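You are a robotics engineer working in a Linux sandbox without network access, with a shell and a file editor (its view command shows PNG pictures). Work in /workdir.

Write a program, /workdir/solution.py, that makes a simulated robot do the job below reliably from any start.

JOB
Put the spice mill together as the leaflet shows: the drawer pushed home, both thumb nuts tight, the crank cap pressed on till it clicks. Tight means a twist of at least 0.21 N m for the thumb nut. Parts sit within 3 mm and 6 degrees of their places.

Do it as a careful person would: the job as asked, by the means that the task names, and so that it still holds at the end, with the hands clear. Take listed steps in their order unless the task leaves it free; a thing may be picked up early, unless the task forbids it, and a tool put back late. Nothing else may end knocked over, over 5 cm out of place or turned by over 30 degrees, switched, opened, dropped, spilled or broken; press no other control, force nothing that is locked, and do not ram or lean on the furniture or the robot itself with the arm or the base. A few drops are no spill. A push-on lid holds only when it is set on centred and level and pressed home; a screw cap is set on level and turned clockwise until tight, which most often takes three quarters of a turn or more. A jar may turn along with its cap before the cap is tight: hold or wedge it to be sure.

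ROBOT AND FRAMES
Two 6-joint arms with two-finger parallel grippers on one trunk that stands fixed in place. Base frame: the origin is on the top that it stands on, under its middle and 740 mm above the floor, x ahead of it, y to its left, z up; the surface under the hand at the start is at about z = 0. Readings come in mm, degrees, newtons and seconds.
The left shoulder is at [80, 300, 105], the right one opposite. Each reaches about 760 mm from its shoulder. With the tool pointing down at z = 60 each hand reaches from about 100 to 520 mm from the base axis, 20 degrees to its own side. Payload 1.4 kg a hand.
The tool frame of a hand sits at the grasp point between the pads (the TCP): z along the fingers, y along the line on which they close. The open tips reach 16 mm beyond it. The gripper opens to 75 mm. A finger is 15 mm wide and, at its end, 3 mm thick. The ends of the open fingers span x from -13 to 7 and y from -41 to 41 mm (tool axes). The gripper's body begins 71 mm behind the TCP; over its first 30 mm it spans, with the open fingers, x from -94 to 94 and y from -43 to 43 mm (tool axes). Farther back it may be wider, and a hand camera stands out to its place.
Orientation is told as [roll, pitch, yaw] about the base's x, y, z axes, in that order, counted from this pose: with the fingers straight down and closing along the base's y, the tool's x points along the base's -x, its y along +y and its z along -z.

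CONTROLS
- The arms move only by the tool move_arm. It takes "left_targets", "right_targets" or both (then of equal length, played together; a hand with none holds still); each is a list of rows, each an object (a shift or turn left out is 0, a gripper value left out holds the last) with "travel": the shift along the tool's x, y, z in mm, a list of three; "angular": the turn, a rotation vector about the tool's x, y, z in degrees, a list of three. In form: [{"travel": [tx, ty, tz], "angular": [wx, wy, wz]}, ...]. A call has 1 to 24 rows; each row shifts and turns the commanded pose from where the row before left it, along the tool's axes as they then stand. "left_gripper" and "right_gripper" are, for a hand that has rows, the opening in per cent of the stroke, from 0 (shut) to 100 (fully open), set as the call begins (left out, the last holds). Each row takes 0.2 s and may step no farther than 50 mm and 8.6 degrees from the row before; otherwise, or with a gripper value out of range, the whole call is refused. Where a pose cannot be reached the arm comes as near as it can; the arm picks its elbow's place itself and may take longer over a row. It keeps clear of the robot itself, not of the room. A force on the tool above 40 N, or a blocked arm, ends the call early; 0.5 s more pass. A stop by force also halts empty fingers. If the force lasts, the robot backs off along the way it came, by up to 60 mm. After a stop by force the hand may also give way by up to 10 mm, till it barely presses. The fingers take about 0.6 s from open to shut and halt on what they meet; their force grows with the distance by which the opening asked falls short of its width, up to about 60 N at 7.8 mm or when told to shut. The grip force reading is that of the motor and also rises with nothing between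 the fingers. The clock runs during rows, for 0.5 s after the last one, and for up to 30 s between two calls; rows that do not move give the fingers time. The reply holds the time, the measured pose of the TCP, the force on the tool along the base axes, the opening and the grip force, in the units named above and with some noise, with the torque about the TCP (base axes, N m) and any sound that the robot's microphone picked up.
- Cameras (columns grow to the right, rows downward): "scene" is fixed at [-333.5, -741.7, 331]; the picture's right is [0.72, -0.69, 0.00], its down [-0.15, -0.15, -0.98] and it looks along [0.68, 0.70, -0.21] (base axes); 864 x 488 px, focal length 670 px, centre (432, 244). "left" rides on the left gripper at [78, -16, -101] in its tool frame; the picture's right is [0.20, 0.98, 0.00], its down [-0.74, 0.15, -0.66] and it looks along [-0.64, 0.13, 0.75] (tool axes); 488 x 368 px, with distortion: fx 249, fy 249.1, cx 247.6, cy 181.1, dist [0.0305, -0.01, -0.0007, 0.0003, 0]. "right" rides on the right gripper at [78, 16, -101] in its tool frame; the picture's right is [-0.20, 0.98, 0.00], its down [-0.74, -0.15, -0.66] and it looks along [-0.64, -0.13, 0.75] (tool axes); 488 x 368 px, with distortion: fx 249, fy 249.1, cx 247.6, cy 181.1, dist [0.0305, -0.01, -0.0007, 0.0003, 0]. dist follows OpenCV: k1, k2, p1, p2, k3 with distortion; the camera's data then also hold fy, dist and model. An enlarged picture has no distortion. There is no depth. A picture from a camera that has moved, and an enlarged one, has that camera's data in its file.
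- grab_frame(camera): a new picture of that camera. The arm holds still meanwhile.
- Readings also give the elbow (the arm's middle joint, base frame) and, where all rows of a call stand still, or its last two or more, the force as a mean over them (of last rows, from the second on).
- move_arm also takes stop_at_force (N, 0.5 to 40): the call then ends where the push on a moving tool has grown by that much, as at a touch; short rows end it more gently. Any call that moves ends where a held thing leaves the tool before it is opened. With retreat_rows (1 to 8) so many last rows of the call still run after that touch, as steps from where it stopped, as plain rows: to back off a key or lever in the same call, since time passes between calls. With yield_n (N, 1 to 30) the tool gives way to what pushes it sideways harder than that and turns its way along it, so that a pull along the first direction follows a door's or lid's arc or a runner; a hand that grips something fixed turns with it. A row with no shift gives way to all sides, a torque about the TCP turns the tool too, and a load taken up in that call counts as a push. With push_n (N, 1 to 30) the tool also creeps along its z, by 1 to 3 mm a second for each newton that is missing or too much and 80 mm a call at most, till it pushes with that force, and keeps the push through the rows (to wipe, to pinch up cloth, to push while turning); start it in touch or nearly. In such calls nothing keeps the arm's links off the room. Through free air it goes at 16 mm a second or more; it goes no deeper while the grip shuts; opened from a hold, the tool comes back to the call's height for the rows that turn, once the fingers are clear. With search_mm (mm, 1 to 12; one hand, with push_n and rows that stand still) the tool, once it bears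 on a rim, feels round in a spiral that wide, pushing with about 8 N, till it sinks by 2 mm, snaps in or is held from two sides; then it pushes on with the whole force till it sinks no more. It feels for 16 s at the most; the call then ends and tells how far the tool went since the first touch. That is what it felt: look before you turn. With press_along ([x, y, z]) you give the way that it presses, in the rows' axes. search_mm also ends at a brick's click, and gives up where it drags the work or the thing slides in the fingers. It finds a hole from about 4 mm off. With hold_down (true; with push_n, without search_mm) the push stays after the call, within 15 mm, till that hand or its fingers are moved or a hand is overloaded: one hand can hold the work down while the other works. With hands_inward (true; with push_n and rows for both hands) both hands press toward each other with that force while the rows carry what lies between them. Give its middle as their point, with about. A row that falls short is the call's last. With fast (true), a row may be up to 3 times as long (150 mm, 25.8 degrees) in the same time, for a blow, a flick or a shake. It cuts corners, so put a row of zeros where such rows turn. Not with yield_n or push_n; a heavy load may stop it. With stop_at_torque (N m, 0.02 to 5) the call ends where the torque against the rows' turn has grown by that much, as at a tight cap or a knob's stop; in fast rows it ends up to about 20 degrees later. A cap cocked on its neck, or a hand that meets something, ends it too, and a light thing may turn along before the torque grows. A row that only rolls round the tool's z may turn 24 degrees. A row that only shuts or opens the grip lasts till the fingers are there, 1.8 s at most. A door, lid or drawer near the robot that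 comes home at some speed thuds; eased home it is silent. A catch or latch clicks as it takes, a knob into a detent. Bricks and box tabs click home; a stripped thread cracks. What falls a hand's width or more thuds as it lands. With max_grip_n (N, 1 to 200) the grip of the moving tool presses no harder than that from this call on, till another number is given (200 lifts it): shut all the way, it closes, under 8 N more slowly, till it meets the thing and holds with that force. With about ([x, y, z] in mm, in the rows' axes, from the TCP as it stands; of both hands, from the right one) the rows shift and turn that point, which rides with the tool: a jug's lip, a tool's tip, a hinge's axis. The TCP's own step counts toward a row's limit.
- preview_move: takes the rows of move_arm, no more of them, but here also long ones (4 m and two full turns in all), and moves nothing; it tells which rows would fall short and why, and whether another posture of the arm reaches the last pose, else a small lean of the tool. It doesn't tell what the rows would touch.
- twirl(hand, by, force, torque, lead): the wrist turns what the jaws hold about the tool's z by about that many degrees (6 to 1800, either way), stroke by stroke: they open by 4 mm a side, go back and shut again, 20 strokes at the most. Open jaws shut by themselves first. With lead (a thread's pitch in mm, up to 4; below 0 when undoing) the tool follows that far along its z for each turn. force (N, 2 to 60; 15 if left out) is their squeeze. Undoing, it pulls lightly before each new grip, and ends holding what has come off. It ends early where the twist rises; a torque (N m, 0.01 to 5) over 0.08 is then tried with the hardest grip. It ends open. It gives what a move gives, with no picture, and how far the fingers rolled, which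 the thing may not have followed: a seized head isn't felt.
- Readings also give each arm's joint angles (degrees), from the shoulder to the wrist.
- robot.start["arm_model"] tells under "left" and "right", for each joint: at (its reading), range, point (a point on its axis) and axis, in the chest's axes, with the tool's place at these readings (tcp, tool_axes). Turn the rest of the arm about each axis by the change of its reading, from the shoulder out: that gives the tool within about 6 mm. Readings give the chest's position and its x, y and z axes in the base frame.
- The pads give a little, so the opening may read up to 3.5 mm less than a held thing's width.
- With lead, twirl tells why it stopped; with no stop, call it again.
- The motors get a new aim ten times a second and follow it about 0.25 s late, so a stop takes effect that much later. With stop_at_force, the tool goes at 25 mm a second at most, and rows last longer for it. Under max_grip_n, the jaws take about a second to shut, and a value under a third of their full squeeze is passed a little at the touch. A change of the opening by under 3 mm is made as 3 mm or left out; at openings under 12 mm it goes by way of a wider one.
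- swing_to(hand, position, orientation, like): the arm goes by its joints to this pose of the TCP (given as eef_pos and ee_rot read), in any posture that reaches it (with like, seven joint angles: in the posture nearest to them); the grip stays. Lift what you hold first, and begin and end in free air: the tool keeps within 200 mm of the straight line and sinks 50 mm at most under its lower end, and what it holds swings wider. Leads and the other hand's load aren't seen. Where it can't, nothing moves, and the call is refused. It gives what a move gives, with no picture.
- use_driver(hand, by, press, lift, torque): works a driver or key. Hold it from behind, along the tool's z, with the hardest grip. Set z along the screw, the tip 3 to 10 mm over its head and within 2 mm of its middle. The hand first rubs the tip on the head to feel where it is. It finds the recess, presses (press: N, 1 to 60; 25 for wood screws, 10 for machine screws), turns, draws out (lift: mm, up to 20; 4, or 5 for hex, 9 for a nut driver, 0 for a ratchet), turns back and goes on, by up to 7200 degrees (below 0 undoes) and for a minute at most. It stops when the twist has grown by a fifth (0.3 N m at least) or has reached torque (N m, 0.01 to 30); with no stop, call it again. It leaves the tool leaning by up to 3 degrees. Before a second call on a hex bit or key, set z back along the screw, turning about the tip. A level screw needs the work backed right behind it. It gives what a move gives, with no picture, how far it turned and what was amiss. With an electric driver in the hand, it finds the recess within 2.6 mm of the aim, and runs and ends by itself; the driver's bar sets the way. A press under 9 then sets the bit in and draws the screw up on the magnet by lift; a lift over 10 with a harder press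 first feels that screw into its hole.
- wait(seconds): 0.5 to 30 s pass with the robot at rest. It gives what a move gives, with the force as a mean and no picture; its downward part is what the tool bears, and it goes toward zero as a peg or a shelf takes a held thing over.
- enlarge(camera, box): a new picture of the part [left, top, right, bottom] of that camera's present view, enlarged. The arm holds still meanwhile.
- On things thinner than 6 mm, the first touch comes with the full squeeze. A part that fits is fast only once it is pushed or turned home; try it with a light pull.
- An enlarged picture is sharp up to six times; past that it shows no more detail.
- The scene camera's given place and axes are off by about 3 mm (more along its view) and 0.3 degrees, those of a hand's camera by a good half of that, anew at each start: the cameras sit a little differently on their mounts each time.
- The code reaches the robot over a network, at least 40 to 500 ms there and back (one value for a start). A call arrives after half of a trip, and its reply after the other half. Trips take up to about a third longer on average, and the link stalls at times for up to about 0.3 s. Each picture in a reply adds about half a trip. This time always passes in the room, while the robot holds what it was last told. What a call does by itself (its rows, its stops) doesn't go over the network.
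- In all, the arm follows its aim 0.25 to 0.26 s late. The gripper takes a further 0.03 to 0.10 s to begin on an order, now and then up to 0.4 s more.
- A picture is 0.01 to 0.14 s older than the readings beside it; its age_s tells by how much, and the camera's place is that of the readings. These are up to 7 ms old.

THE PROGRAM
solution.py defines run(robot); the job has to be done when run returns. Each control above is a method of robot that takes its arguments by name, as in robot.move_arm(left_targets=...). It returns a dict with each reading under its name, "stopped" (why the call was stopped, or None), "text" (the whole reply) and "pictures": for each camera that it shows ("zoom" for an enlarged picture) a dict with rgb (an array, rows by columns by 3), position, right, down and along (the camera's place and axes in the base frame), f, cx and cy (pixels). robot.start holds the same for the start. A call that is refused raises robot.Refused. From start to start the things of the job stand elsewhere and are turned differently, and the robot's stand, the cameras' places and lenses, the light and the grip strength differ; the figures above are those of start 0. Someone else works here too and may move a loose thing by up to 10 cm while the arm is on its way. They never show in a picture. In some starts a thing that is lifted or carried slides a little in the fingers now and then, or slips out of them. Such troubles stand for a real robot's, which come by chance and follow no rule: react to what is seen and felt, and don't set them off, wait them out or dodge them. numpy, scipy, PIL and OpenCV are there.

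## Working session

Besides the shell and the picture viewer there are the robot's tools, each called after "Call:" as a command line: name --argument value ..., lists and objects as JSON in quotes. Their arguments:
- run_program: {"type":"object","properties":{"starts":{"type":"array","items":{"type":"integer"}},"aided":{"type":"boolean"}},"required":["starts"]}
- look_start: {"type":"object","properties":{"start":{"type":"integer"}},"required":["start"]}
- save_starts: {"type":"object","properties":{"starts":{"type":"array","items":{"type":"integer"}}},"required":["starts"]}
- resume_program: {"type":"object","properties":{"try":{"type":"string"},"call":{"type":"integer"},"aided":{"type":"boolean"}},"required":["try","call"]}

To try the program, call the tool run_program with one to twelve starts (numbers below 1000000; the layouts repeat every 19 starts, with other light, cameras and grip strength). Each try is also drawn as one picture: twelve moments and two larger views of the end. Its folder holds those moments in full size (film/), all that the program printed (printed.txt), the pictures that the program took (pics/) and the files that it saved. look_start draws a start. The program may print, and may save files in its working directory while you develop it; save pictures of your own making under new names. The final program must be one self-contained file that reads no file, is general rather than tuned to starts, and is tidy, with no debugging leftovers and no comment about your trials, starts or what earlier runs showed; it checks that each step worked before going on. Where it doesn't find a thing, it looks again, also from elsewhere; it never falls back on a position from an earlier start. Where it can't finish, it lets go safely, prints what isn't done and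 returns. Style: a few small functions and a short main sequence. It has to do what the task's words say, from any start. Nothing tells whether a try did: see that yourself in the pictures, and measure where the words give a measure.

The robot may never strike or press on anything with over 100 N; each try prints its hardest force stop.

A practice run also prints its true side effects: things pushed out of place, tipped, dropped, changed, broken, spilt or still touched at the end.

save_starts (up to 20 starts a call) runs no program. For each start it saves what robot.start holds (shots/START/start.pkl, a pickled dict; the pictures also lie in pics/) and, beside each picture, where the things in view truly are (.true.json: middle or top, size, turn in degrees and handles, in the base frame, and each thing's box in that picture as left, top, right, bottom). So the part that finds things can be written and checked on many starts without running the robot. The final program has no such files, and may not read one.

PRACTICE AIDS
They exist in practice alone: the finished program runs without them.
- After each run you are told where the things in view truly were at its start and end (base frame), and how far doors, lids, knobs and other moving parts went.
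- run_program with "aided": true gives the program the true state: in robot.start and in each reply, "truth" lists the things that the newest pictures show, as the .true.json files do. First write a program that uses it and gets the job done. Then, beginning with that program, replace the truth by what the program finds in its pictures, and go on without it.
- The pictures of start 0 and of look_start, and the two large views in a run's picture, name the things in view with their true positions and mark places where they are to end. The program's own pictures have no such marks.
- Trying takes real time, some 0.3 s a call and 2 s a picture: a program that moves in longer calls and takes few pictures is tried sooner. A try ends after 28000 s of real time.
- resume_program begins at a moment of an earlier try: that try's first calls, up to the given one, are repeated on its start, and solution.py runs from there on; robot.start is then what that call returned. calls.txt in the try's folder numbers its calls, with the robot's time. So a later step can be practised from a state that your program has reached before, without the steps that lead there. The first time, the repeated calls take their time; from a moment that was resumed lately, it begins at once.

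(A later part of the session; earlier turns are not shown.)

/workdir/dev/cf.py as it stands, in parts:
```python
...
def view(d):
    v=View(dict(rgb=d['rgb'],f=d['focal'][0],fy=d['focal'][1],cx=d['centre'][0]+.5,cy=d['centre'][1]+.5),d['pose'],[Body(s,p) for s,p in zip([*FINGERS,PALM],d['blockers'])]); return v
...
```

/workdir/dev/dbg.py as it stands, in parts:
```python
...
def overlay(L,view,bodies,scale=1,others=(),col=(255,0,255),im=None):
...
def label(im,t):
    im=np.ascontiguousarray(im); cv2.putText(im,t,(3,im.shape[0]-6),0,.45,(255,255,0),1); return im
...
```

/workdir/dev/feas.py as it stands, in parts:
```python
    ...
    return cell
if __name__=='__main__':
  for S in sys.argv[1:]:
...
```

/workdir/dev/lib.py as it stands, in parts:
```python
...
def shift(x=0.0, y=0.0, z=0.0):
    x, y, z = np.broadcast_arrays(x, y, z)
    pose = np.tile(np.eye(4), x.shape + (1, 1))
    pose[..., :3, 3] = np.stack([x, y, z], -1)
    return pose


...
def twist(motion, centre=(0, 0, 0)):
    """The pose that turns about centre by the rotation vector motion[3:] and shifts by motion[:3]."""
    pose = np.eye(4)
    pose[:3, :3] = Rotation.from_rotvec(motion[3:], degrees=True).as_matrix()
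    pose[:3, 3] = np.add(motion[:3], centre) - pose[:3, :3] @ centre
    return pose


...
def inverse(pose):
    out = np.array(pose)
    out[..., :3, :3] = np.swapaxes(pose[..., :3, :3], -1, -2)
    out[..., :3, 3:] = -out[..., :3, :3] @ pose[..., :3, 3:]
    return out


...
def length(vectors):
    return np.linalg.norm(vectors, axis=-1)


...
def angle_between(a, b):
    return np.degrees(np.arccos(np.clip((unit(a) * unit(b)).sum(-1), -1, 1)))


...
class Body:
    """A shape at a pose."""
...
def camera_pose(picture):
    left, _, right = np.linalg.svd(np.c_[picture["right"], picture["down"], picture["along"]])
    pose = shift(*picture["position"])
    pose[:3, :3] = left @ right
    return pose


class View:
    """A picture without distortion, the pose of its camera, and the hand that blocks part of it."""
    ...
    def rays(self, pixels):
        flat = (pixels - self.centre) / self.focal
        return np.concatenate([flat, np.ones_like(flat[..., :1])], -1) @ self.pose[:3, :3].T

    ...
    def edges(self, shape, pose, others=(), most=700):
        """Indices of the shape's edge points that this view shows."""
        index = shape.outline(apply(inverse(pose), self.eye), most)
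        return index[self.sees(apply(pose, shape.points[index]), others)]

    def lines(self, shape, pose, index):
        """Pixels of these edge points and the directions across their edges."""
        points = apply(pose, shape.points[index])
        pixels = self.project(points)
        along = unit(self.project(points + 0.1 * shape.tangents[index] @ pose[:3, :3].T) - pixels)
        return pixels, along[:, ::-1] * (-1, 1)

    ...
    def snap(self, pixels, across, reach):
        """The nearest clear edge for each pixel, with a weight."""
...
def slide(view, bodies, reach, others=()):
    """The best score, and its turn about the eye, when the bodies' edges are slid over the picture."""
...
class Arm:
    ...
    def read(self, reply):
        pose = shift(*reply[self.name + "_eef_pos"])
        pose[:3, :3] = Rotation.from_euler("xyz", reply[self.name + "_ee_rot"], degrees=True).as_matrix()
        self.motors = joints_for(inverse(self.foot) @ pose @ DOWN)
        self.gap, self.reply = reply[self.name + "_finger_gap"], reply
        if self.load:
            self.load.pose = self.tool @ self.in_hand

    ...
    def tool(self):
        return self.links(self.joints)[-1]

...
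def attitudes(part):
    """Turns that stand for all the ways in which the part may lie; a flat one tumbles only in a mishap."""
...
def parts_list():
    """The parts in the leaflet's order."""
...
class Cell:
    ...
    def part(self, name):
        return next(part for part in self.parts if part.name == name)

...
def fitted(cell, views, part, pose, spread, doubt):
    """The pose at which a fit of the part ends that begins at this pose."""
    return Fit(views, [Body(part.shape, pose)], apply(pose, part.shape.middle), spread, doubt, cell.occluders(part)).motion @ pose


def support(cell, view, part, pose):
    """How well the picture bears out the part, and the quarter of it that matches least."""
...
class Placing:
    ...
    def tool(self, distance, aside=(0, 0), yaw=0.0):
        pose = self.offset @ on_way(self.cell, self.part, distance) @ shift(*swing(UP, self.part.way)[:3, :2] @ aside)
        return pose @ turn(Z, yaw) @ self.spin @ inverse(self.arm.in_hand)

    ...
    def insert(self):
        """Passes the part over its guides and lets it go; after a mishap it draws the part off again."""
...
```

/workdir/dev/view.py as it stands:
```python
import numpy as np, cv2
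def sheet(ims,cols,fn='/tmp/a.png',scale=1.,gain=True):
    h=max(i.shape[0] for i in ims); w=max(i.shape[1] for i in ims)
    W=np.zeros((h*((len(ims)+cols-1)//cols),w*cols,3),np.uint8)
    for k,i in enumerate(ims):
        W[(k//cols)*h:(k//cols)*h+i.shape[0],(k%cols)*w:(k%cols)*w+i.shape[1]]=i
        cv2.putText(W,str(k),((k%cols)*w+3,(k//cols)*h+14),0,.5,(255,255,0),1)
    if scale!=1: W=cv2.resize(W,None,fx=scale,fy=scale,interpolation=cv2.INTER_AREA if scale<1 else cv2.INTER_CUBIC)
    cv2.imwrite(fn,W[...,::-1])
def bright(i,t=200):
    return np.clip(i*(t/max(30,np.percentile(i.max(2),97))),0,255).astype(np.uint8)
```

View /workdir/runs/064_start115/film.png

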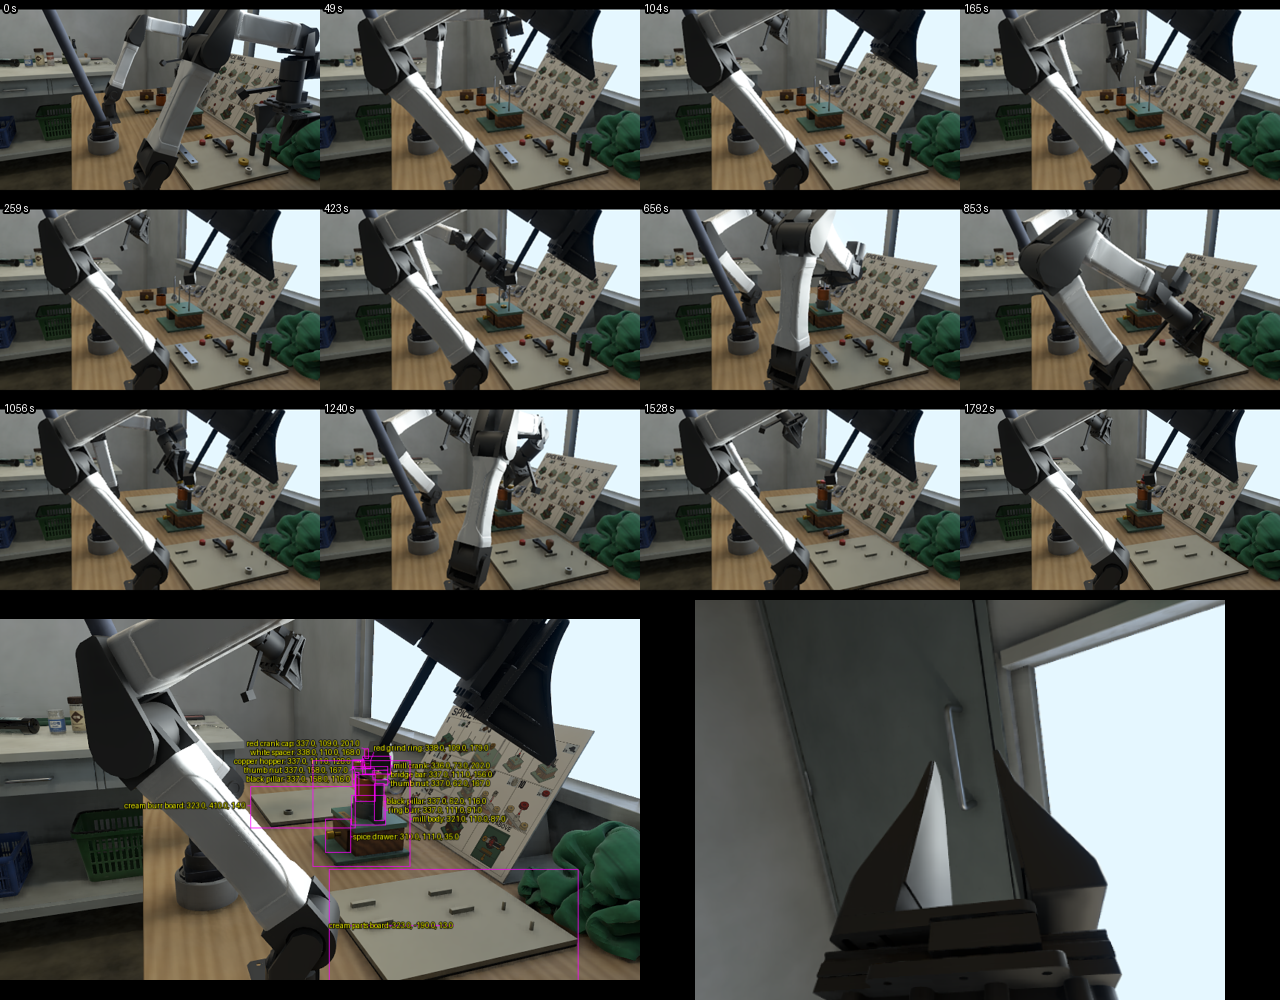

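Call:
run_program --starts '[106,102,116,109]'

```text
start 106: the program ran to its end; ended at 2028 s after 943 calls; force stops 0; side effects: none; picture: runs/065_start106/film.png
truly, at the start (base frame, mm): spice drawer middle [327.0, 431.0, 35.0], turned 142.0 degrees; brass bush middle [197.0, 317.0, 9.0], turned -126.0 degrees; burr shaft middle [507.0, 201.0, 16.0], turned -156.0 degrees; ring burr middle [491.0, 432.0, 31.0], turned 73.0 degrees; copper hopper middle [373.0, 300.0, 36.0], turned -90.0 degrees; black pillar middle [473.0, -260.0, 48.0], turned -90.0 degrees; black pillar middle [473.0, -320.0, 48.0], turned -90.0 degrees; white spacer middle [505.0, -243.0, 19.0], turned 64.0 degrees; red grind ring middle [175.0, -237.0, 5.0], turned 143.0 degrees; mill crank middle [408.0, -200.0, 41.0], turned -90.0 degrees; thumb nut middle [307.0, -121.0, 19.0], turned 165.0 degrees; thumb nut middle [477.0, -88.0, 7.0], turned 110.0 degrees; red crank cap middle [508.0, -174.0, 21.0], turned 162.0 degrees; cream parts board middle [373.0, -240.0, 13.0], turned -90.0 degrees; cream burr board middle [373.0, 360.0, 14.0], turned -90.0 degrees; mill body middle [371.0, 60.0, 87.0], turned -90.0 degrees
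truly, at the end (base frame, mm): spice drawer middle [360.0, 60.0, 35.0], turned -90.0 degrees; ring burr middle [388.0, 60.0, 91.0], turned -90.0 degrees; copper hopper middle [389.0, 61.0, 128.0], turned -152.0 degrees; black pillar middle [386.0, 12.0, 116.0], turned -56.0 degrees; black pillar middle [387.0, 109.0, 116.0], turned -139.0 degrees; bridge bar middle [387.0, 61.0, 156.0], turned -89.0 degrees; white spacer middle [388.0, 60.0, 168.0], turned 87.0 degrees; red grind ring middle [388.0, 60.0, 179.0], turned -165.0 degrees; mill crank middle [387.0, 23.0, 202.0], turned -91.0 degrees; thumb nut middle [387.0, 12.0, 167.0], turned 137.0 degrees; thumb nut middle [387.0, 108.0, 167.0], turned -82.0 degrees; red crank cap middle [388.0, 60.0, 201.0], turned -149.0 degrees; cream burr board middle [373.0, 360.0, 14.0], turned -90.0 degrees; cream parts board middle [373.0, -240.0, 13.0], turned -90.0 degrees; mill body middle [371.0, 60.0, 87.0], turned -90.0 degrees
657 s: trouble with the burr: the left arm stopped: stopped in row 6 (left hand): the held thing left the tool; the commanded pose is now the measured one
1423 s: the nut resists with 0.34 N m
1631 s: the nut resists with 0.49 N m
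1657 s: the nut resists with 0.41 N m
1992 s: the cap has clicked under 12 N
The spice mill is put together.

start 102: the program ran to its end; ended at 2132 s after 1049 calls; force stops 0; side effects: none; picture: runs/065_start102/film.png
truly, at the start (base frame, mm): spice drawer middle [264.0, 361.0, 35.0], turned 63.0 degrees; brass bush middle [206.0, 259.0, 9.0], turned 141.0 degrees; burr shaft middle [477.0, 199.0, 78.0], turned -149.0 degrees; ring burr middle [443.0, 416.0, 31.0], turned 100.0 degrees; copper hopper middle [405.0, 211.0, 36.0], turned -174.0 degrees; black pillar middle [481.0, -309.0, 48.0], turned -90.0 degrees; black pillar middle [481.0, -369.0, 48.0], turned -90.0 degrees; bridge bar middle [281.0, -259.0, 24.0], turned -90.0 degrees; white spacer middle [444.0, -352.0, 19.0], turned -127.0 degrees; red grind ring middle [232.0, -301.0, 14.0], turned -24.0 degrees; mill crank middle [416.0, -249.0, 41.0], turned -90.0 degrees; thumb nut middle [498.0, -420.0, 10.0], turned -9.0 degrees; thumb nut middle [365.0, -221.0, 19.0], turned 157.0 degrees; red crank cap middle [393.0, -111.0, 10.0], turned 162.0 degrees; cream parts board middle [381.0, -289.0, 13.0], turned -90.0 degrees; cream burr board middle [370.0, 316.0, 14.0], turned -93.0 degrees
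truly, at the end (base frame, mm): spice drawer middle [359.0, 9.0, 35.0], turned -89.0 degrees; burr shaft middle [386.0, 11.0, 133.0], turned -148.0 degrees; ring burr middle [386.0, 10.0, 91.0], turned 90.0 degrees; copper hopper middle [386.0, 9.0, 128.0], turned 130.0 degrees; black pillar middle [386.0, 58.0, 116.0], turned -104.0 degrees; black pillar middle [387.0, -39.0, 116.0], turned -8.0 degrees; bridge bar middle [386.0, 11.0, 157.0], turned -90.0 degrees; white spacer middle [444.0, -352.0, 19.0], turned -127.0 degrees; red grind ring middle [232.0, -301.0, 14.0], turned -24.0 degrees; mill crank middle [416.0, -249.0, 41.0], turned -90.0 degrees; thumb nut middle [387.0, -38.0, 168.0], turned -44.0 degrees; thumb nut middle [387.0, 58.0, 173.0], turned -135.0 degrees; red crank cap middle [393.0, -111.0, 10.0], turned 162.0 degrees; cream burr board middle [370.0, 316.0, 14.0], turned -93.0 degrees; cream parts board middle [381.0, -289.0, 13.0], turned -90.0 degrees
1043 s: trouble with the nut: the nut is not seen in its place
1171 s: trouble with the nut: not to be found: nut
1291 s: trouble with the nut: not to be found: nut
1447 s: trouble with the nut: not to be found: nut
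1575 s: trouble with the nut: not to be found: nut
1710 s: trouble with the nut: not to be found: nut
1864 s: trouble with the nut: not to be found: nut
1984 s: trouble with the nut: not to be found: nut
2122 s: trouble with the nut: not to be found: nut
Given up: fit_part failed for the nut. Not done: fit_part (nut), tighten (nut), tighten (nut), tighten (nut), fit_part (spacer), fit_part (ring), square_shaft (shaft), fit_part (crank), fit_part (cap), press_on (cap), square_crank (crank)

start 116: the program ran to its end; ended at 1979 s after 997 calls; force stops 0; side effects: none; picture: runs/065_start116/film.png
truly, at the start (base frame, mm): spice drawer middle [259.0, 404.0, 35.0], turned 86.0 degrees; brass bush middle [215.0, 304.0, 9.0], turned -180.0 degrees; burr shaft middle [374.0, 403.0, 78.0], turned -46.0 degrees; ring burr middle [409.0, 537.0, 30.0], turned 130.0 degrees; copper hopper middle [403.0, 278.0, 33.0], turned 9.0 degrees; black pillar middle [470.0, -186.0, 48.0], turned -89.0 degrees; black pillar middle [471.0, -246.0, 48.0], turned -89.0 degrees; bridge bar middle [269.0, -139.0, 24.0], turned -89.0 degrees; white spacer middle [478.0, -283.0, 19.0], turned 52.0 degrees; red grind ring middle [220.0, -182.0, 14.0], turned 155.0 degrees; mill crank middle [404.0, -127.0, 41.0], turned -89.0 degrees; thumb nut middle [343.0, -205.0, 19.0], turned 77.0 degrees; thumb nut middle [407.0, -262.0, 19.0], turned 121.0 degrees; red crank cap middle [386.0, -203.0, 21.0], turned -121.0 degrees; cream burr board middle [373.0, 410.0, 14.0], turned -90.0 degrees; cream parts board middle [370.0, -167.0, 13.0], turned -89.0 degrees
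truly, at the end (base frame, mm): spice drawer middle [360.0, 110.0, 35.0], turned -90.0 degrees; brass bush middle [387.0, 110.0, 73.0], turned -90.0 degrees; burr shaft middle [387.0, 110.0, 134.0], turned -89.0 degrees; ring burr middle [387.0, 109.0, 91.0], turned -90.0 degrees; copper hopper middle [386.0, 110.0, 128.0], turned -30.0 degrees; black pillar middle [387.0, 158.0, 116.0], turned -107.0 degrees; black pillar middle [386.0, 61.0, 116.0], turned -44.0 degrees; bridge bar middle [387.0, 110.0, 156.0], turned -91.0 degrees; white spacer middle [387.0, 110.0, 168.0], turned 97.0 degrees; red grind ring middle [387.0, 109.0, 179.0], turned -75.0 degrees; mill crank middle [387.0, 73.0, 202.0], turned -89.0 degrees; thumb nut middle [387.0, 158.0, 167.0], turned 87.0 degrees; thumb nut middle [387.0, 62.0, 167.0], turned 162.0 degrees; red crank cap middle [387.0, 109.0, 201.0], turned -92.0 degrees; cream burr board middle [373.0, 410.0, 14.0], turned -90.0 degrees; cream parts board middle [370.0, -167.0, 13.0], turned -89.0 degrees
362 s: trouble with the drawer: the drawer is not where it was
520 s: trouble with the bush: the left arm stopped: stopped in row 7 (left hand): the held thing left the tool; the commanded pose is now the measured one
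1431 s: the nut resists with 0.33 N m
1635 s: the nut resists with 0.35 N m
1657 s: the nut resists with 0.38 N m
1945 s: the cap has clicked under 9 N
The spice mill is put together.

start 109: the program ran to its end; ended at 1880 s after 883 calls; force stops 0; side effects: none; picture: runs/065_start109/film.png
truly, at the start (base frame, mm): spice drawer middle [293.0, 292.0, 35.0], turned -112.0 degrees; brass bush middle [200.0, 162.0, 9.0], turned 55.0 degrees; burr shaft middle [426.0, 198.0, 78.0], turned -76.0 degrees; ring burr middle [454.0, 366.0, 31.0], turned -85.0 degrees; copper hopper middle [347.0, 142.0, 32.0], turned -116.0 degrees; black pillar middle [468.0, -364.0, 48.0], turned -92.0 degrees; black pillar middle [466.0, -424.0, 48.0], turned -92.0 degrees; bridge bar middle [270.0, -306.0, 24.0], turned -92.0 degrees; white spacer middle [365.0, -386.0, 19.0], turned 132.0 degrees; red grind ring middle [168.0, -406.0, 5.0], turned 165.0 degrees; mill crank middle [405.0, -302.0, 41.0], turned -92.0 degrees; thumb nut middle [436.0, -225.0, 19.0], turned -60.0 degrees; thumb nut middle [481.0, -327.0, 19.0], turned 107.0 degrees; red crank cap middle [490.0, -257.0, 21.0], turned 100.0 degrees; cream burr board middle [377.0, 276.0, 14.0], turned -90.0 degrees; cream parts board middle [369.0, -340.0, 13.0], turned -92.0 degrees
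truly, at the end (base frame, mm): spice drawer middle [359.0, -41.0, 35.0], turned -89.0 degrees; brass bush middle [387.0, -40.0, 73.0], turned 145.0 degrees; burr shaft middle [387.0, -41.0, 134.0], turned -89.0 degrees; ring burr middle [387.0, -40.0, 91.0], turned -90.0 degrees; copper hopper middle [387.0, -40.0, 128.0], turned -170.0 degrees; black pillar middle [386.0, 8.0, 116.0], turned -129.0 degrees; black pillar middle [386.0, -89.0, 116.0], turned -5.0 degrees; bridge bar middle [387.0, -41.0, 156.0], turned -91.0 degrees; white spacer middle [387.0, -41.0, 168.0], turned -173.0 degrees; red grind ring middle [387.0, -42.0, 180.0], turned -48.0 degrees; mill crank middle [388.0, -79.0, 201.0], turned -89.0 degrees; thumb nut middle [387.0, -88.0, 167.0], turned -52.0 degrees; thumb nut middle [387.0, 8.0, 167.0], turned 109.0 degrees; red crank cap middle [387.0, -42.0, 201.0], turned -161.0 degrees; cream parts board middle [369.0, -340.0, 13.0], turned -92.0 degrees; cream burr board middle [377.0, 276.0, 14.0], turned -90.0 degrees
899 s: trouble with the nut: the nut is not where it was
1223 s: the nut resists with 0.42 N m
1428 s: the nut resists with 0.42 N m
1458 s: the nut resists with 0.49 N m
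1748 s: trouble with the cap: the cap is not where it was
1848 s: the cap has clicked under 9 N
The spice mill is put together.
```

```bash
cd /workdir; cat /tmp/v.py; awk '$2>930 && $2<1075 && ($4=="enlarge"||$4=="grab_frame")' runs/065_start102/calls.txt | tr '\n' ';'; echo; grep -c "enlarge\|grab" runs/065_start102/calls.txt; ls runs/065_start102/pics/*.png | wc -l; ls runs/065_start102/pics/*.png | sed 's/.*\///' | tr '\n' ' '
```

```text
import sys,glob,cv2,json; sys.path.insert(0,'/workdir/dev')
from view import *
fs=[f for a in sys.argv[2:] for f in sorted(glob.glob(a))]; ims=[]
for f in fs:
    i=bright(cv2.imread(f)[...,::-1].copy()); j=json.load(open(f[:-4]+'.json'))
    if j['down'][2]>0: i=np.ascontiguousarray(i[::-1,::-1])
    cv2.putText(i,f.split('/')[-1],(20,14),0,.5,(255,255,0),1); ims.append(i)
sheet(ims,int(sys.argv[1]))
506 935.7 s enlarge;507 936.0 s enlarge;515 961.0 s enlarge;517 963.5 s enlarge;523 970.4 s enlarge;535 1002.9 s enlarge;537 1005.5 s enlarge;542 1011.6 s enlarge;546 1020.5 s enlarge;550 1028.6 s enlarge;551 1028.9 s enlarge;560 1043.0 s enlarge;561 1043.3 s enlarge;568 1060.1 s enlarge;571 1065.8 s enlarge;
293
296
000_left.png 000_right.png 000_scene.png 013_left.png 016_zoom.png 020_zoom.png 025_zoom.png 030_zoom.png 034_zoom.png 038_zoom.png 042_zoom.png 045_zoom.png 054_zoom.png 058_zoom.png 062_zoom.png 066_zoom.png 069_zoom.png 073_zoom.png 078_zoom.png 082_zoom.png 088_left.png 089_zoom.png 090_zoom.png 092_zoom.png 094_zoom.png 097_zoom.png 1001_zoom.png 1006_right.png 1009_right.png 1014_left.png 1019_right.png 101_zoom.png 1024_left.png 1027_left.png 1028_zoom.png 1031_left.png 1033_left.png 1036_left.png 1041_right.png 1044_right.png 1050_left.png 1051_zoom.png 1052_zoom.png 1057_zoom.png 105_zoom.png 1060_zoom.png 1065_right.png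 1068_right.png 1074_left.png 1079_right.png 1084_left.png 1087_left.png 1090_left.png 1093_left.png 109_left.png 1100_right.png 1105_left.png 110_zoom.png 1111_right.png 1114_right.png 111_zoom.png 115_zoom.png 118_zoom.png 125_right.png 126_zoom.png 127_zoom.png 128_zoom.png 130_zoom.png 131_zoom.png 132_zoom.png 133_zoom.png 136_zoom.png 140_zoom.png 143_zoom.png 145_zoom.png 149_zoom.png 152_right.png 153_zoom.png 154_zoom.png 155_zoom.png 159_zoom.png 161_zoom.png 165_zoom.png 168_right.png 171_right.png 175_right.png 176_zoom.png 179_zoom.png 187_zoom.png 189_zoom.png 194_zoom.png 199_zoom.png 203_zoom.png 204_zoom.png 207_zoom.png 218_zoom.png 219_zoom.png 229_zoom.png 231_zoom.png 242_zoom.png 245_zoom.png 253_zoom.png 255_zoom.png 259_zoom.png 264_zoom.png 268_zoom.png 269_zoom.png 278_zoom.png 279_zoom.png 289_zoom.png 291_zoom.png 299_zoom.png 303_zoom.png 308_zoom.png 309_zoom.png 317_zoom.png 318_zoom.png 326_zoom.png 328_zoom.png 332_zoom.png 336_zoom.png 342_zoom.png 343_zoom.png 347_zoom.png 361_zoom.png 362_zoom.png 370_zoom.png 372_zoom.png 377_zoom.png 380_zoom.png 386_zoom.png 387_zoom.png 391_zoom.png 401_zoom.png 402_zoom.png 411_zoom.png 413_zoom.png 417_zoom.png 420_zoom.png 425_zoom.png 426_zoom.png 429_zoom.png 442_zoom.png 443_zoom.png 451_zoom.png 454_zoom.png 458_zoom.png 462_zoom.png 466_zoom.png 467_zoom.png 479_zoom.png 480_zoom.png 488_zoom.png 490_zoom.png 495_zoom.png 498_zoom.png 502_zoom.png 503_zoom.png 506_zoom.png 515_zoom.png 516_zoom.png 519_zoom.png 527_zoom.png 528_zoom.png 536_zoom.png 538_zoom.png 543_zoom.png 547_zoom.png 551_zoom.png 552_zoom.png 558_zoom.png 559_zoom.png 568_zoom.png 570_zoom.png 576_zoom.png 589_zoom.png 591_zoom.png 596_zoom.png 600_zoom.png 604_zoom.png 605_zoom.png 614_zoom.png 615_zoom.png 623_zoom.png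 626_zoom.png 631_right.png 634_right.png 639_left.png 644_right.png 650_left.png 653_left.png 655_left.png 657_left.png 659_left.png 664_right.png 667_right.png 672_left.png 673_zoom.png 674_zoom.png 675_zoom.png 679_zoom.png 685_zoom.png 688_zoom.png 693_right.png 696_right.png 702_left.png 708_right.png 713_left.png 716_left.png 719_left.png 720_zoom.png 721_zoom.png 722_zoom.png 725_left.png 728_left.png 733_right.png 735_right.png 737_right.png 743_zoom.png 746_zoom.png 751_right.png 752_zoom.png 755_right.png 761_left.png 762_zoom.png 763_zoom.png 768_right.png 774_left.png 777_left.png 782_right.png 783_zoom.png 786_zoom.png 791_left.png 792_zoom.png 795_left.png 798_left.png 803_right.png 806_right.png 811_zoom.png 814_zoom.png 819_right.png 822_right.png 827_left.png 832_right.png 837_left.png 840_left.png 841_zoom.png 844_left.png 845_zoom.png 848_zoom.png 851_left.png 854_left.png 859_right.png 860_zoom.png 863_right.png 866_right.png 871_zoom.png 874_zoom.png 880_right.png 882_right.png 888_left.png 893_right.png 899_left.png 902_left.png 904_left.png 909_right.png 910_zoom.png 915_left.png 918_left.png 920_zoom.png 925_right.png 928_right.png 933_zoom.png 936_zoom.png 941_right.png 944_right.png 945_zoom.png 951_left.png 956_right.png 957_zoom.png 958_zoom.png 964_left.png 967_left.png 968_zoom.png 969_zoom.png 971_left.png 972_zoom.png 975_left.png 977_left.png 982_right.png 983_zoom.png 985_right.png 986_zoom.png 989_zoom.png 992_right.png 997_zoom.png 
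```

```bash
cd /workdir/runs/065_start102/pics; python3 /tmp/v.py 4 568_zoom.png 570_zoom.png 576_zoom.png 589_zoom.png 591_zoom.png 596_zoom.png 600_zoom.png 604_zoom.png 605_zoom.png 614_zoom.png 615_zoom.png 623_zoom.png; cp /tmp/a.png /tmp/b.png; python3 /tmp/v.py 4 125_right.png 126_zoom.png 127_zoom.png 128_zoom.png 136_zoom.png 140_zoom.png 152_right.png 153_zoom.png 154_zoom.png 155_zoom.png 159_zoom.png 161_zoom.png
```

```text
(no output)
```

View /tmp/b.png

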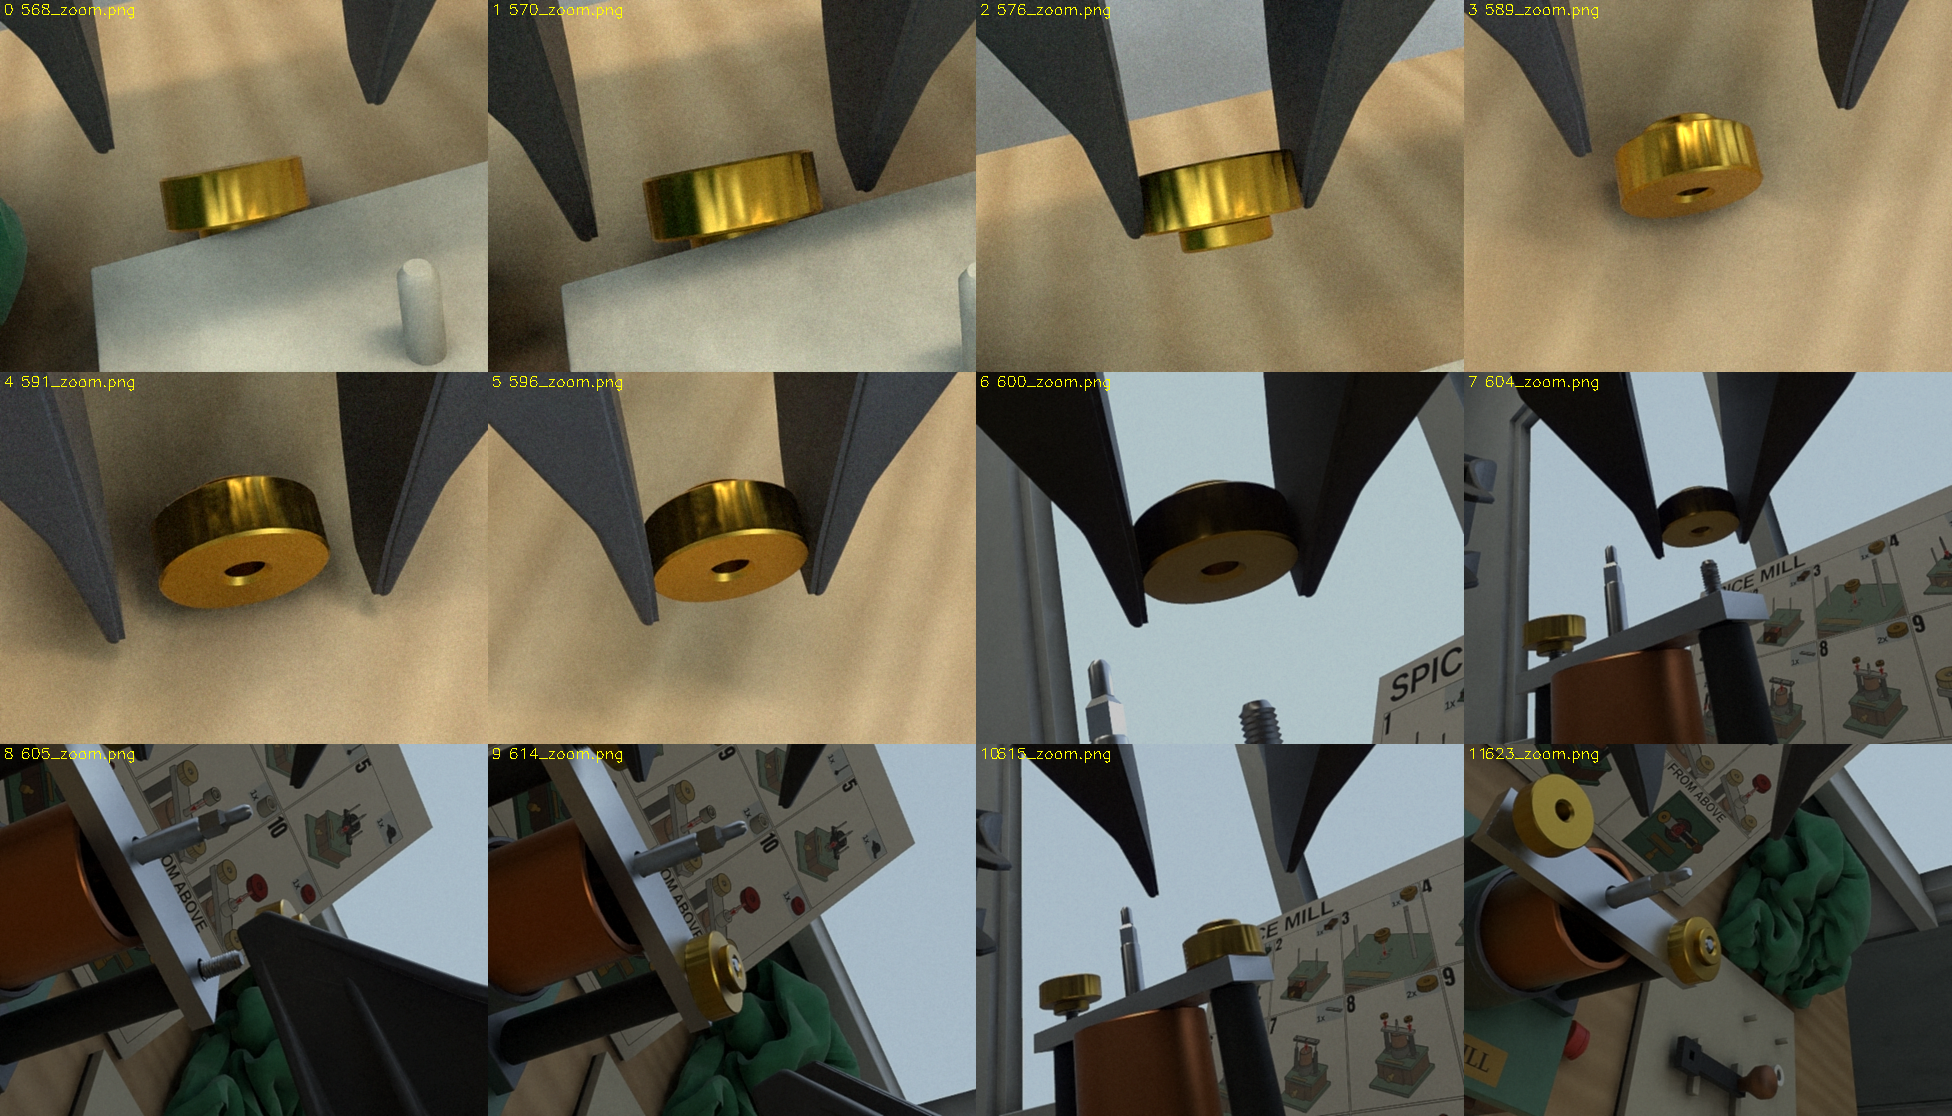

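View /tmp/a.png

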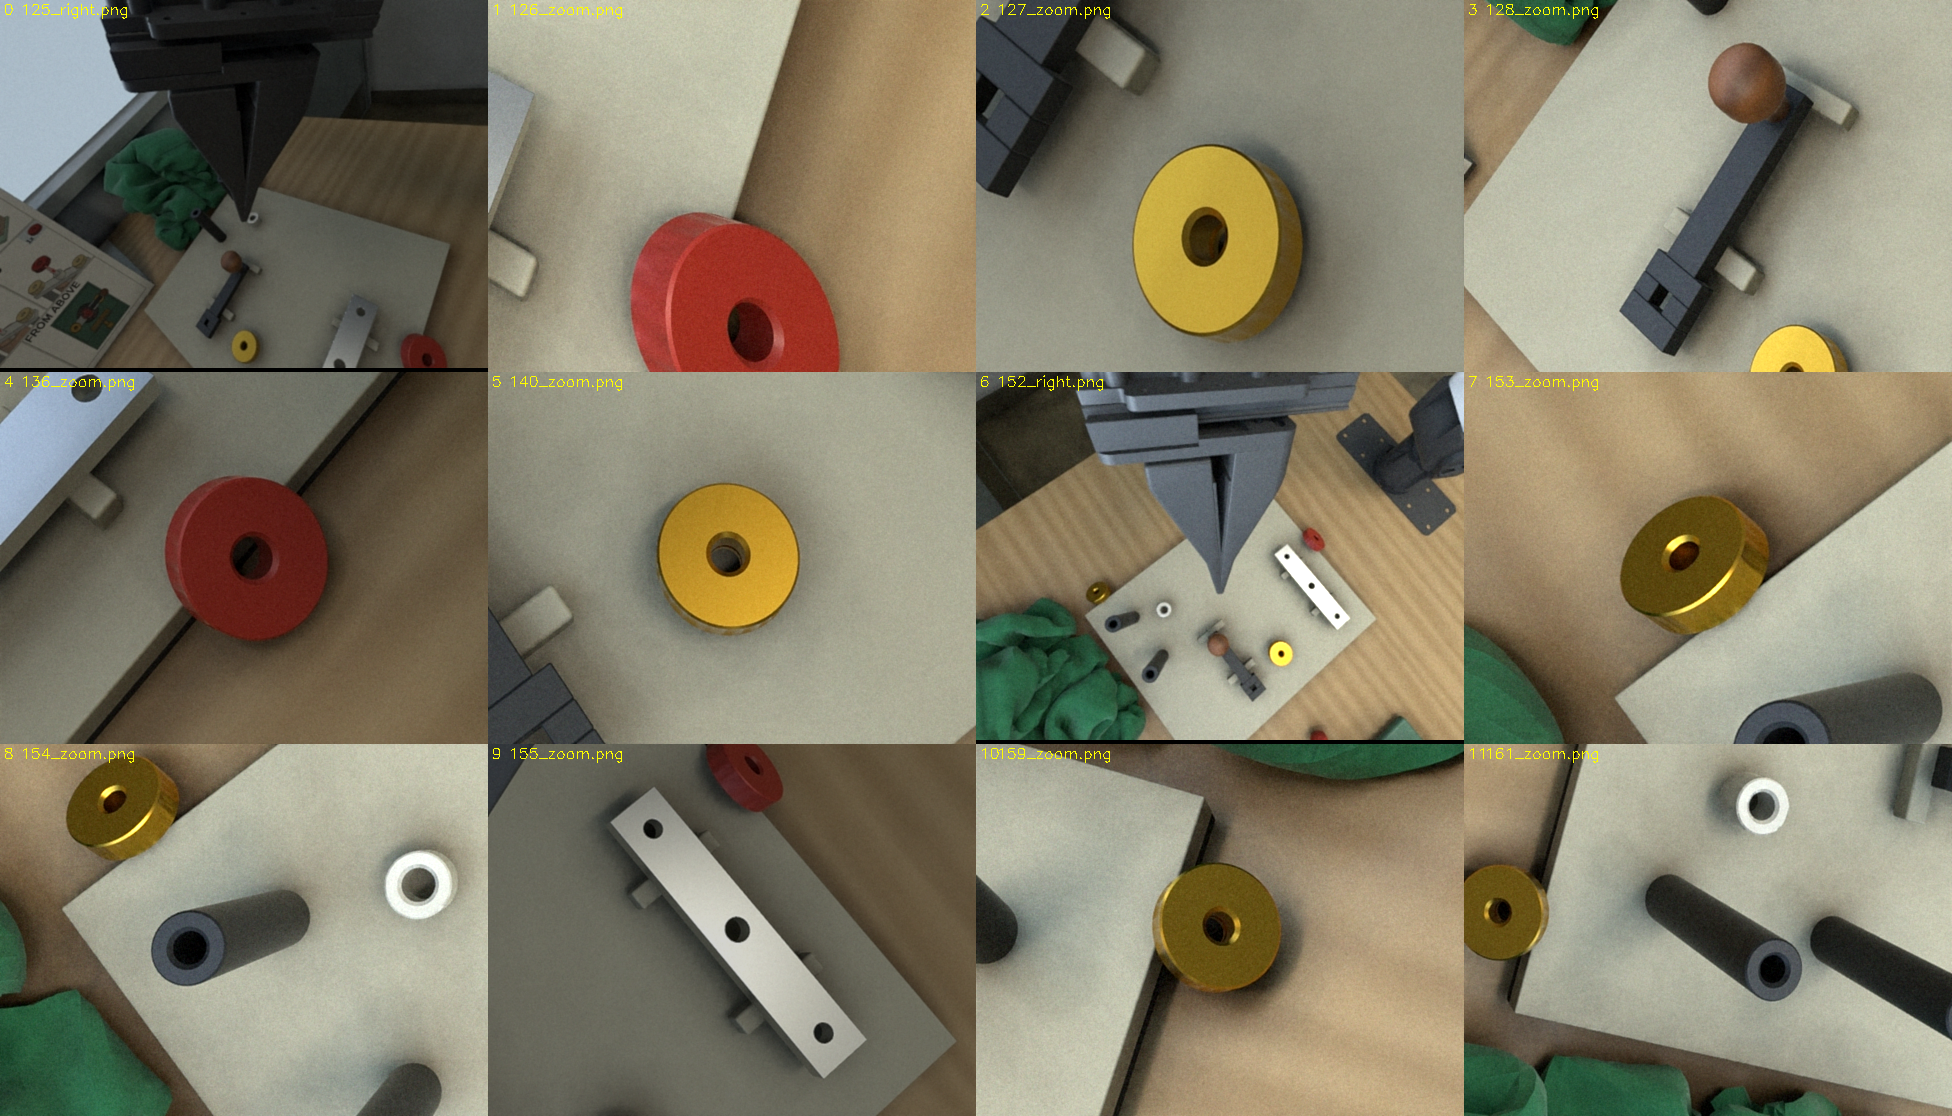

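```bash
cd /workdir; cat runs/065_start102/pics/576_zoom.json | head -40 | tr -d '\n ' ; echo; cat > dev/sense.py <<'E'
import sys,glob,json,os,pickle,re; sys.path.insert(0,'/workdir/dev')
import numpy as np, cv2, types
import lib as L, dbg
from multiprocessing import Pool
WAIST={'bush':12.5,'nut':9,'cap':6.5}
PARTS={p.name:p for p in L.parts_list()}
class C:
    def occluders(s,*a): return []
def load(f,gap):
    j=json.load(open(f[:-4]+'.json')); j['rgb']=cv2.imread(f)[...,::-1].copy(); j.pop('dist',None)
    return j
def mount(side):
    s=1 if side=='left' else -1
    return L.camera_pose(dict(position=[78,-16*s,-101],right=[.2*s,.98,0],down=[-.74,.15*s,-.66],along=[-.64,.13*s,.75]))
def tally(view,part,pose,base=0.25):
    index=view.edges(part.shape,pose,[],9999)
    if len(index)<20: return 0.
    px,ac=view.lines(part.shape,pose,index); t,st=view.snap(px,ac,2)
    sc=st*np.exp(-.5*(L.length(t-px)/1.5)**2); return (sc-base).sum()
def job(a):
    f,name,side,held=a; part=PARTS[name]; j=load(f,0); cam=L.camera_pose(j); tool=cam@L.inverse(mount(side))
    gap={'nut':26.5,'bush':22.5,'cap':18.6}[name]+(0 if held else 15)
    bl=[L.Body(s,tool@L.shift(y=y*gap)) for s,y in zip(L.FINGERS,(.5,-.5))]
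    v=L.View(j,cam,bl); radius=.5*part.shape.size+11; depth=2*j['f']*radius/368
    mid=v.eye+v.rays(v.size/2)*depth; G=[]
    for att in L.attitudes(part):
        pose=L.shift(*mid)@att@L.shift(*-part.shape.middle); s,m=L.slide(v,[L.Body(part.shape,pose)],30); G.append((s,m@pose))
    G.sort(key=lambda g:-g[0]); c=C(); P=[]
    for s,p in G[:8]:
        for _ in range(2): p=L.fitted(c,[v],part,p,(4,12),2)
        P.append(p); P.append(L.fitted(c,[v],part,p@L.twist((0,0,0,180,0,0),WAIST[name]*L.UP),(1,1),1))
    best=max(P,key=lambda p:tally(v,part,p)); over=L.fitted(c,[v],part,best@L.twist((0,0,0,180,0,0),WAIST[name]*L.UP),(1,1),1)
    r=[L.support(c,v,part,p) for p in (best,over)]+[tally(v,part,p) for p in (best,over)]
    ang=L.angle_between(best[:3,2],v.eye-mid)
    im=dbg.label(dbg.overlay(L,v,[L.Body(part.shape,best)],col=(0,255,255)),f"{f.split('/')[-3]} {f.split('/')[-1][:4]} {r[0]:.2f} {r[1]:.2f} {r[2]:.0f} {r[3]:.0f}")
    return f,name,r,ang,im,best,over,v.pose,bl
def picsof(d):
    calls=[l.split() for l in open(d+'/calls.txt')]; cs=[int(c[0]) for c in calls if c[3] in('enlarge','grab_frame')]
    fs=sorted((f for f in glob.glob(d+'/pics/*.png') if not os.path.basename(f).startswith('000_')),key=lambda f:int(os.path.basename(f).split('_')[0]))
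    return dict(zip(cs,fs))
if __name__=='__main__':
    J=[(f'/workdir/runs/065_start102/pics/{n}_zoom.png','nut','right',True) for n in (576,596,600)]
    for d in sorted(glob.glob('/workdir/runs/05[2-9]_*')+glob.glob('/workdir/runs/06[01]_*')):
        if not os.path.exists(d+'/notes.txt'): continue
        P=picsof(d); N=open(d+'/notes.txt').read().splitlines(); side=None
        for k,l in enumerate(N):
            w=l.split()
            if len(w)>3 and w[1]=='pick': side=w[3]
            if len(w)>3 and w[1]=='fit' and w[2] in WAIST and N[k-1].split()[1:2] in (['gripped'],['place']) and int(w[0]) in P: J.append((P[int(w[0])],w[2],side,True))
    print(len(J))
    with Pool(2) as p: R=p.map(job,J)
    pickle.dump([r[:4]+r[5:8] for r in R],open('/tmp/sense.pkl','wb'))
    for f,name,r,ang,*_ in sorted(R,key=lambda r:(r[1],r[3])): print(f.split('/')[-3],f.split('/')[-1][:4],name,f'{ang:.0f}',f'{r[0]:.2f} {r[1]:.2f} | {r[2]:.0f} {r[3]:.0f}')
    R=R[:3]+sorted(R[3:],key=lambda r:r[2][2]-r[2][3])[:9]; dbg.sheet([r[4] for r in R],4)
E
time OMP_NUM_THREADS=1 python3 dev/sense.py > /tmp/sense.txt; awk '{printf "%s %s %s %s|%s %s; ", $3,$4,$5,$6,$8,$9} NR%5==0{print ""}' /tmp/sense.txt; grep start102 /tmp/sense.txt
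```

```text
{"position":[511.2,-301.4,116.1],"right":[0.9701,-0.2097,0.1224],"down":[-0.1897,-0.34,0.9211],"along":[-0.1515,-0.9168,-0.3696],"f":796.7,"cx":253.8,"cy":261.2,"age_s":0.038}
   | ; bush 5 0.59 0.30|96 48; bush 10 0.68 0.37|124 60; bush 16 0.62 0.35|103 55; bush 16 0.60 0.43|97 66; 
bush 18 0.59 0.45|97 71; bush 43 0.64 0.31|113 48; bush 44 0.60 0.27|104 35; bush 44 0.67 0.29|109 43; bush 44 0.68 0.29|122 46; 
bush 44 0.61 0.22|98 33; bush 44 0.62 0.22|104 34; bush 44 0.66 0.23|106 35; bush 44 0.69 0.30|108 41; bush 44 0.59 0.34|93 45; 
bush 44 0.68 0.21|112 40; bush 45 0.60 0.19|97 35; bush 45 0.63 0.16|95 20; bush 72 0.67 0.19|129 56; bush 72 0.71 0.24|136 65; 
bush 78 0.62 0.35|120 54; bush 78 0.65 0.33|129 54; bush 78 0.61 0.13|116 48; bush 79 0.66 0.25|130 67; bush 79 0.66 0.13|128 54; 
bush 79 0.65 0.39|123 69; bush 79 0.64 0.26|130 65; bush 79 0.66 0.16|122 49; bush 79 0.69 0.35|129 66; bush 79 0.72 0.49|136 79; 
bush 79 0.68 0.17|136 51; bush 79 0.69 0.15|129 54; bush 79 0.69 0.18|132 61; bush 79 0.65 0.14|119 46; bush 79 0.64 0.36|123 64; 
bush 79 0.73 0.51|139 85; bush 87 0.53 0.26|121 43; bush 96 0.60 0.41|108 75; bush 97 0.56 0.37|97 75; bush 97 0.63 0.42|124 88; 
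bush 97 0.67 0.41|130 83; bush 102 0.56 0.39|95 61; bush 102 0.61 0.39|100 62; bush 103 0.60 0.37|101 61; bush 103 0.65 0.41|112 68; 
bush 145 0.53 0.41|87 63; bush 164 0.59 0.54|110 91; cap 22 0.32 0.19|32 24; cap 81 0.66 0.36|64 37; cap 81 0.54 0.33|52 29; 
cap 81 0.68 0.39|63 37; cap 81 0.58 0.25|50 12; cap 81 0.59 0.28|51 24; cap 81 0.48 0.29|51 19; cap 81 0.64 0.32|62 34; 
cap 81 0.65 0.30|57 23; cap 81 0.65 0.31|69 32; cap 82 0.55 0.32|51 28; cap 82 0.64 0.37|60 33; cap 82 0.52 0.37|61 37; 
cap 82 0.60 0.26|53 12; cap 82 0.60 0.29|63 21; cap 82 0.62 0.31|52 19; cap 82 0.63 0.41|57 39; cap 82 0.64 0.25|59 20; 
cap 82 0.58 0.32|60 27; cap 82 0.62 0.32|58 25; cap 82 0.63 0.32|61 23; cap 82 0.65 0.31|57 23; cap 82 0.58 0.26|57 17; 
cap 82 0.59 0.26|52 13; cap 83 0.66 0.33|59 30; cap 83 0.60 0.26|57 16; cap 84 0.66 0.09|59 -7; cap 84 0.59 0.28|53 15; 
cap 94 0.33 0.10|60 -8; cap 94 0.29 0.08|55 -9; cap 94 0.34 0.09|58 -3; cap 94 0.34 0.21|31 3; cap 94 0.50 0.26|101 22; 
cap 95 0.45 0.24|103 18; nut 66 0.65 0.37|119 68; nut 66 0.63 0.33|106 62; nut 69 0.70 0.24|129 48; nut 69 0.65 0.22|115 41; 
nut 70 0.69 0.29|118 54; nut 70 0.67 0.36|118 64; nut 75 0.64 0.35|120 56; nut 75 0.64 0.44|111 81; nut 75 0.69 0.17|126 46; 
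nut 75 0.63 0.43|111 80; nut 76 0.72 0.43|121 71; nut 76 0.69 0.19|120 41; nut 80 0.72 0.15|131 42; nut 80 0.68 0.31|117 52; 
nut 80 0.67 0.19|115 49; nut 80 0.69 0.17|122 43; nut 80 0.69 0.17|129 44; nut 80 0.70 0.22|128 53; nut 80 0.58 0.29|92 32; 
nut 81 0.69 0.19|128 47; nut 81 0.65 0.36|120 66; nut 81 0.58 0.14|99 19; nut 81 0.68 0.21|125 44; nut 81 0.69 0.27|129 49; 
nut 81 0.60 0.26|103 48; nut 81 0.75 0.16|126 37; nut 81 0.61 0.39|96 60; nut 81 0.59 0.40|98 63; nut 81 0.61 0.08|99 15; 
nut 81 0.65 0.13|115 36; nut 81 0.68 0.43|129 72; nut 81 0.64 0.11|116 23; nut 81 0.66 0.25|114 44; nut 81 0.66 0.12|111 29; 
nut 81 0.56 0.28|87 33; nut 81 0.66 0.32|112 51; nut 81 0.70 0.33|125 68; nut 81 0.69 0.49|128 84; nut 81 0.68 0.15|113 30; 
nut 81 0.65 0.11|111 28; nut 81 0.70 0.14|120 29; nut 81 0.63 0.37|113 61; nut 81 0.70 0.44|116 81; nut 81 0.70 0.31|121 51; 
nut 81 0.61 0.31|106 45; nut 81 0.63 0.28|103 46; nut 81 0.74 0.40|134 81; nut 81 0.64 0.42|109 61; nut 81 0.65 0.09|112 27; 
nut 81 0.61 0.18|109 21; nut 81 0.72 0.47|119 82; nut 81 0.67 0.35|110 59; nut 81 0.67 0.14|109 32; nut 81 0.70 0.19|120 46; 
nut 81 0.71 0.36|124 75; nut 81 0.68 0.19|119 39; nut 82 0.66 0.19|111 40; nut 82 0.67 0.16|107 26; nut 82 0.60 0.08|106 14; 
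nut 82 0.62 0.18|105 38; nut 82 0.69 0.12|113 24; nut 82 0.65 0.23|121 40; nut 87 0.63 0.14|113 42; nut 87 0.75 0.15|145 55; 
nut 87 0.68 0.09|124 45; nut 87 0.61 0.14|94 39; nut 87 0.70 0.30|111 46; nut 87 0.44 0.28|81 44; nut 88 0.55 0.25|93 24; 
nut 88 0.51 0.42|90 47; nut 91 0.61 0.26|68 44; nut 92 0.29 0.15|37 -19; nut 96 0.47 0.32|98 44; nut 98 0.57 0.39|106 68; 
nut 99 0.60 0.43|108 78; nut 99 0.54 0.40|98 69; nut 114 0.65 0.34|120 61; nut 114 0.66 0.35|124 64; nut 124 0.62 0.40|119 70; 
nut 124 0.61 0.37|116 71; 065_start102 600_ nut 66 0.65 0.37 | 119 68
065_start102 596_ nut 66 0.63 0.33 | 106 62
065_start102 576_ nut 91 0.61 0.26 | 68 44
real	2m32.538s
user	4m1.021s
sys	0m2.673s
```

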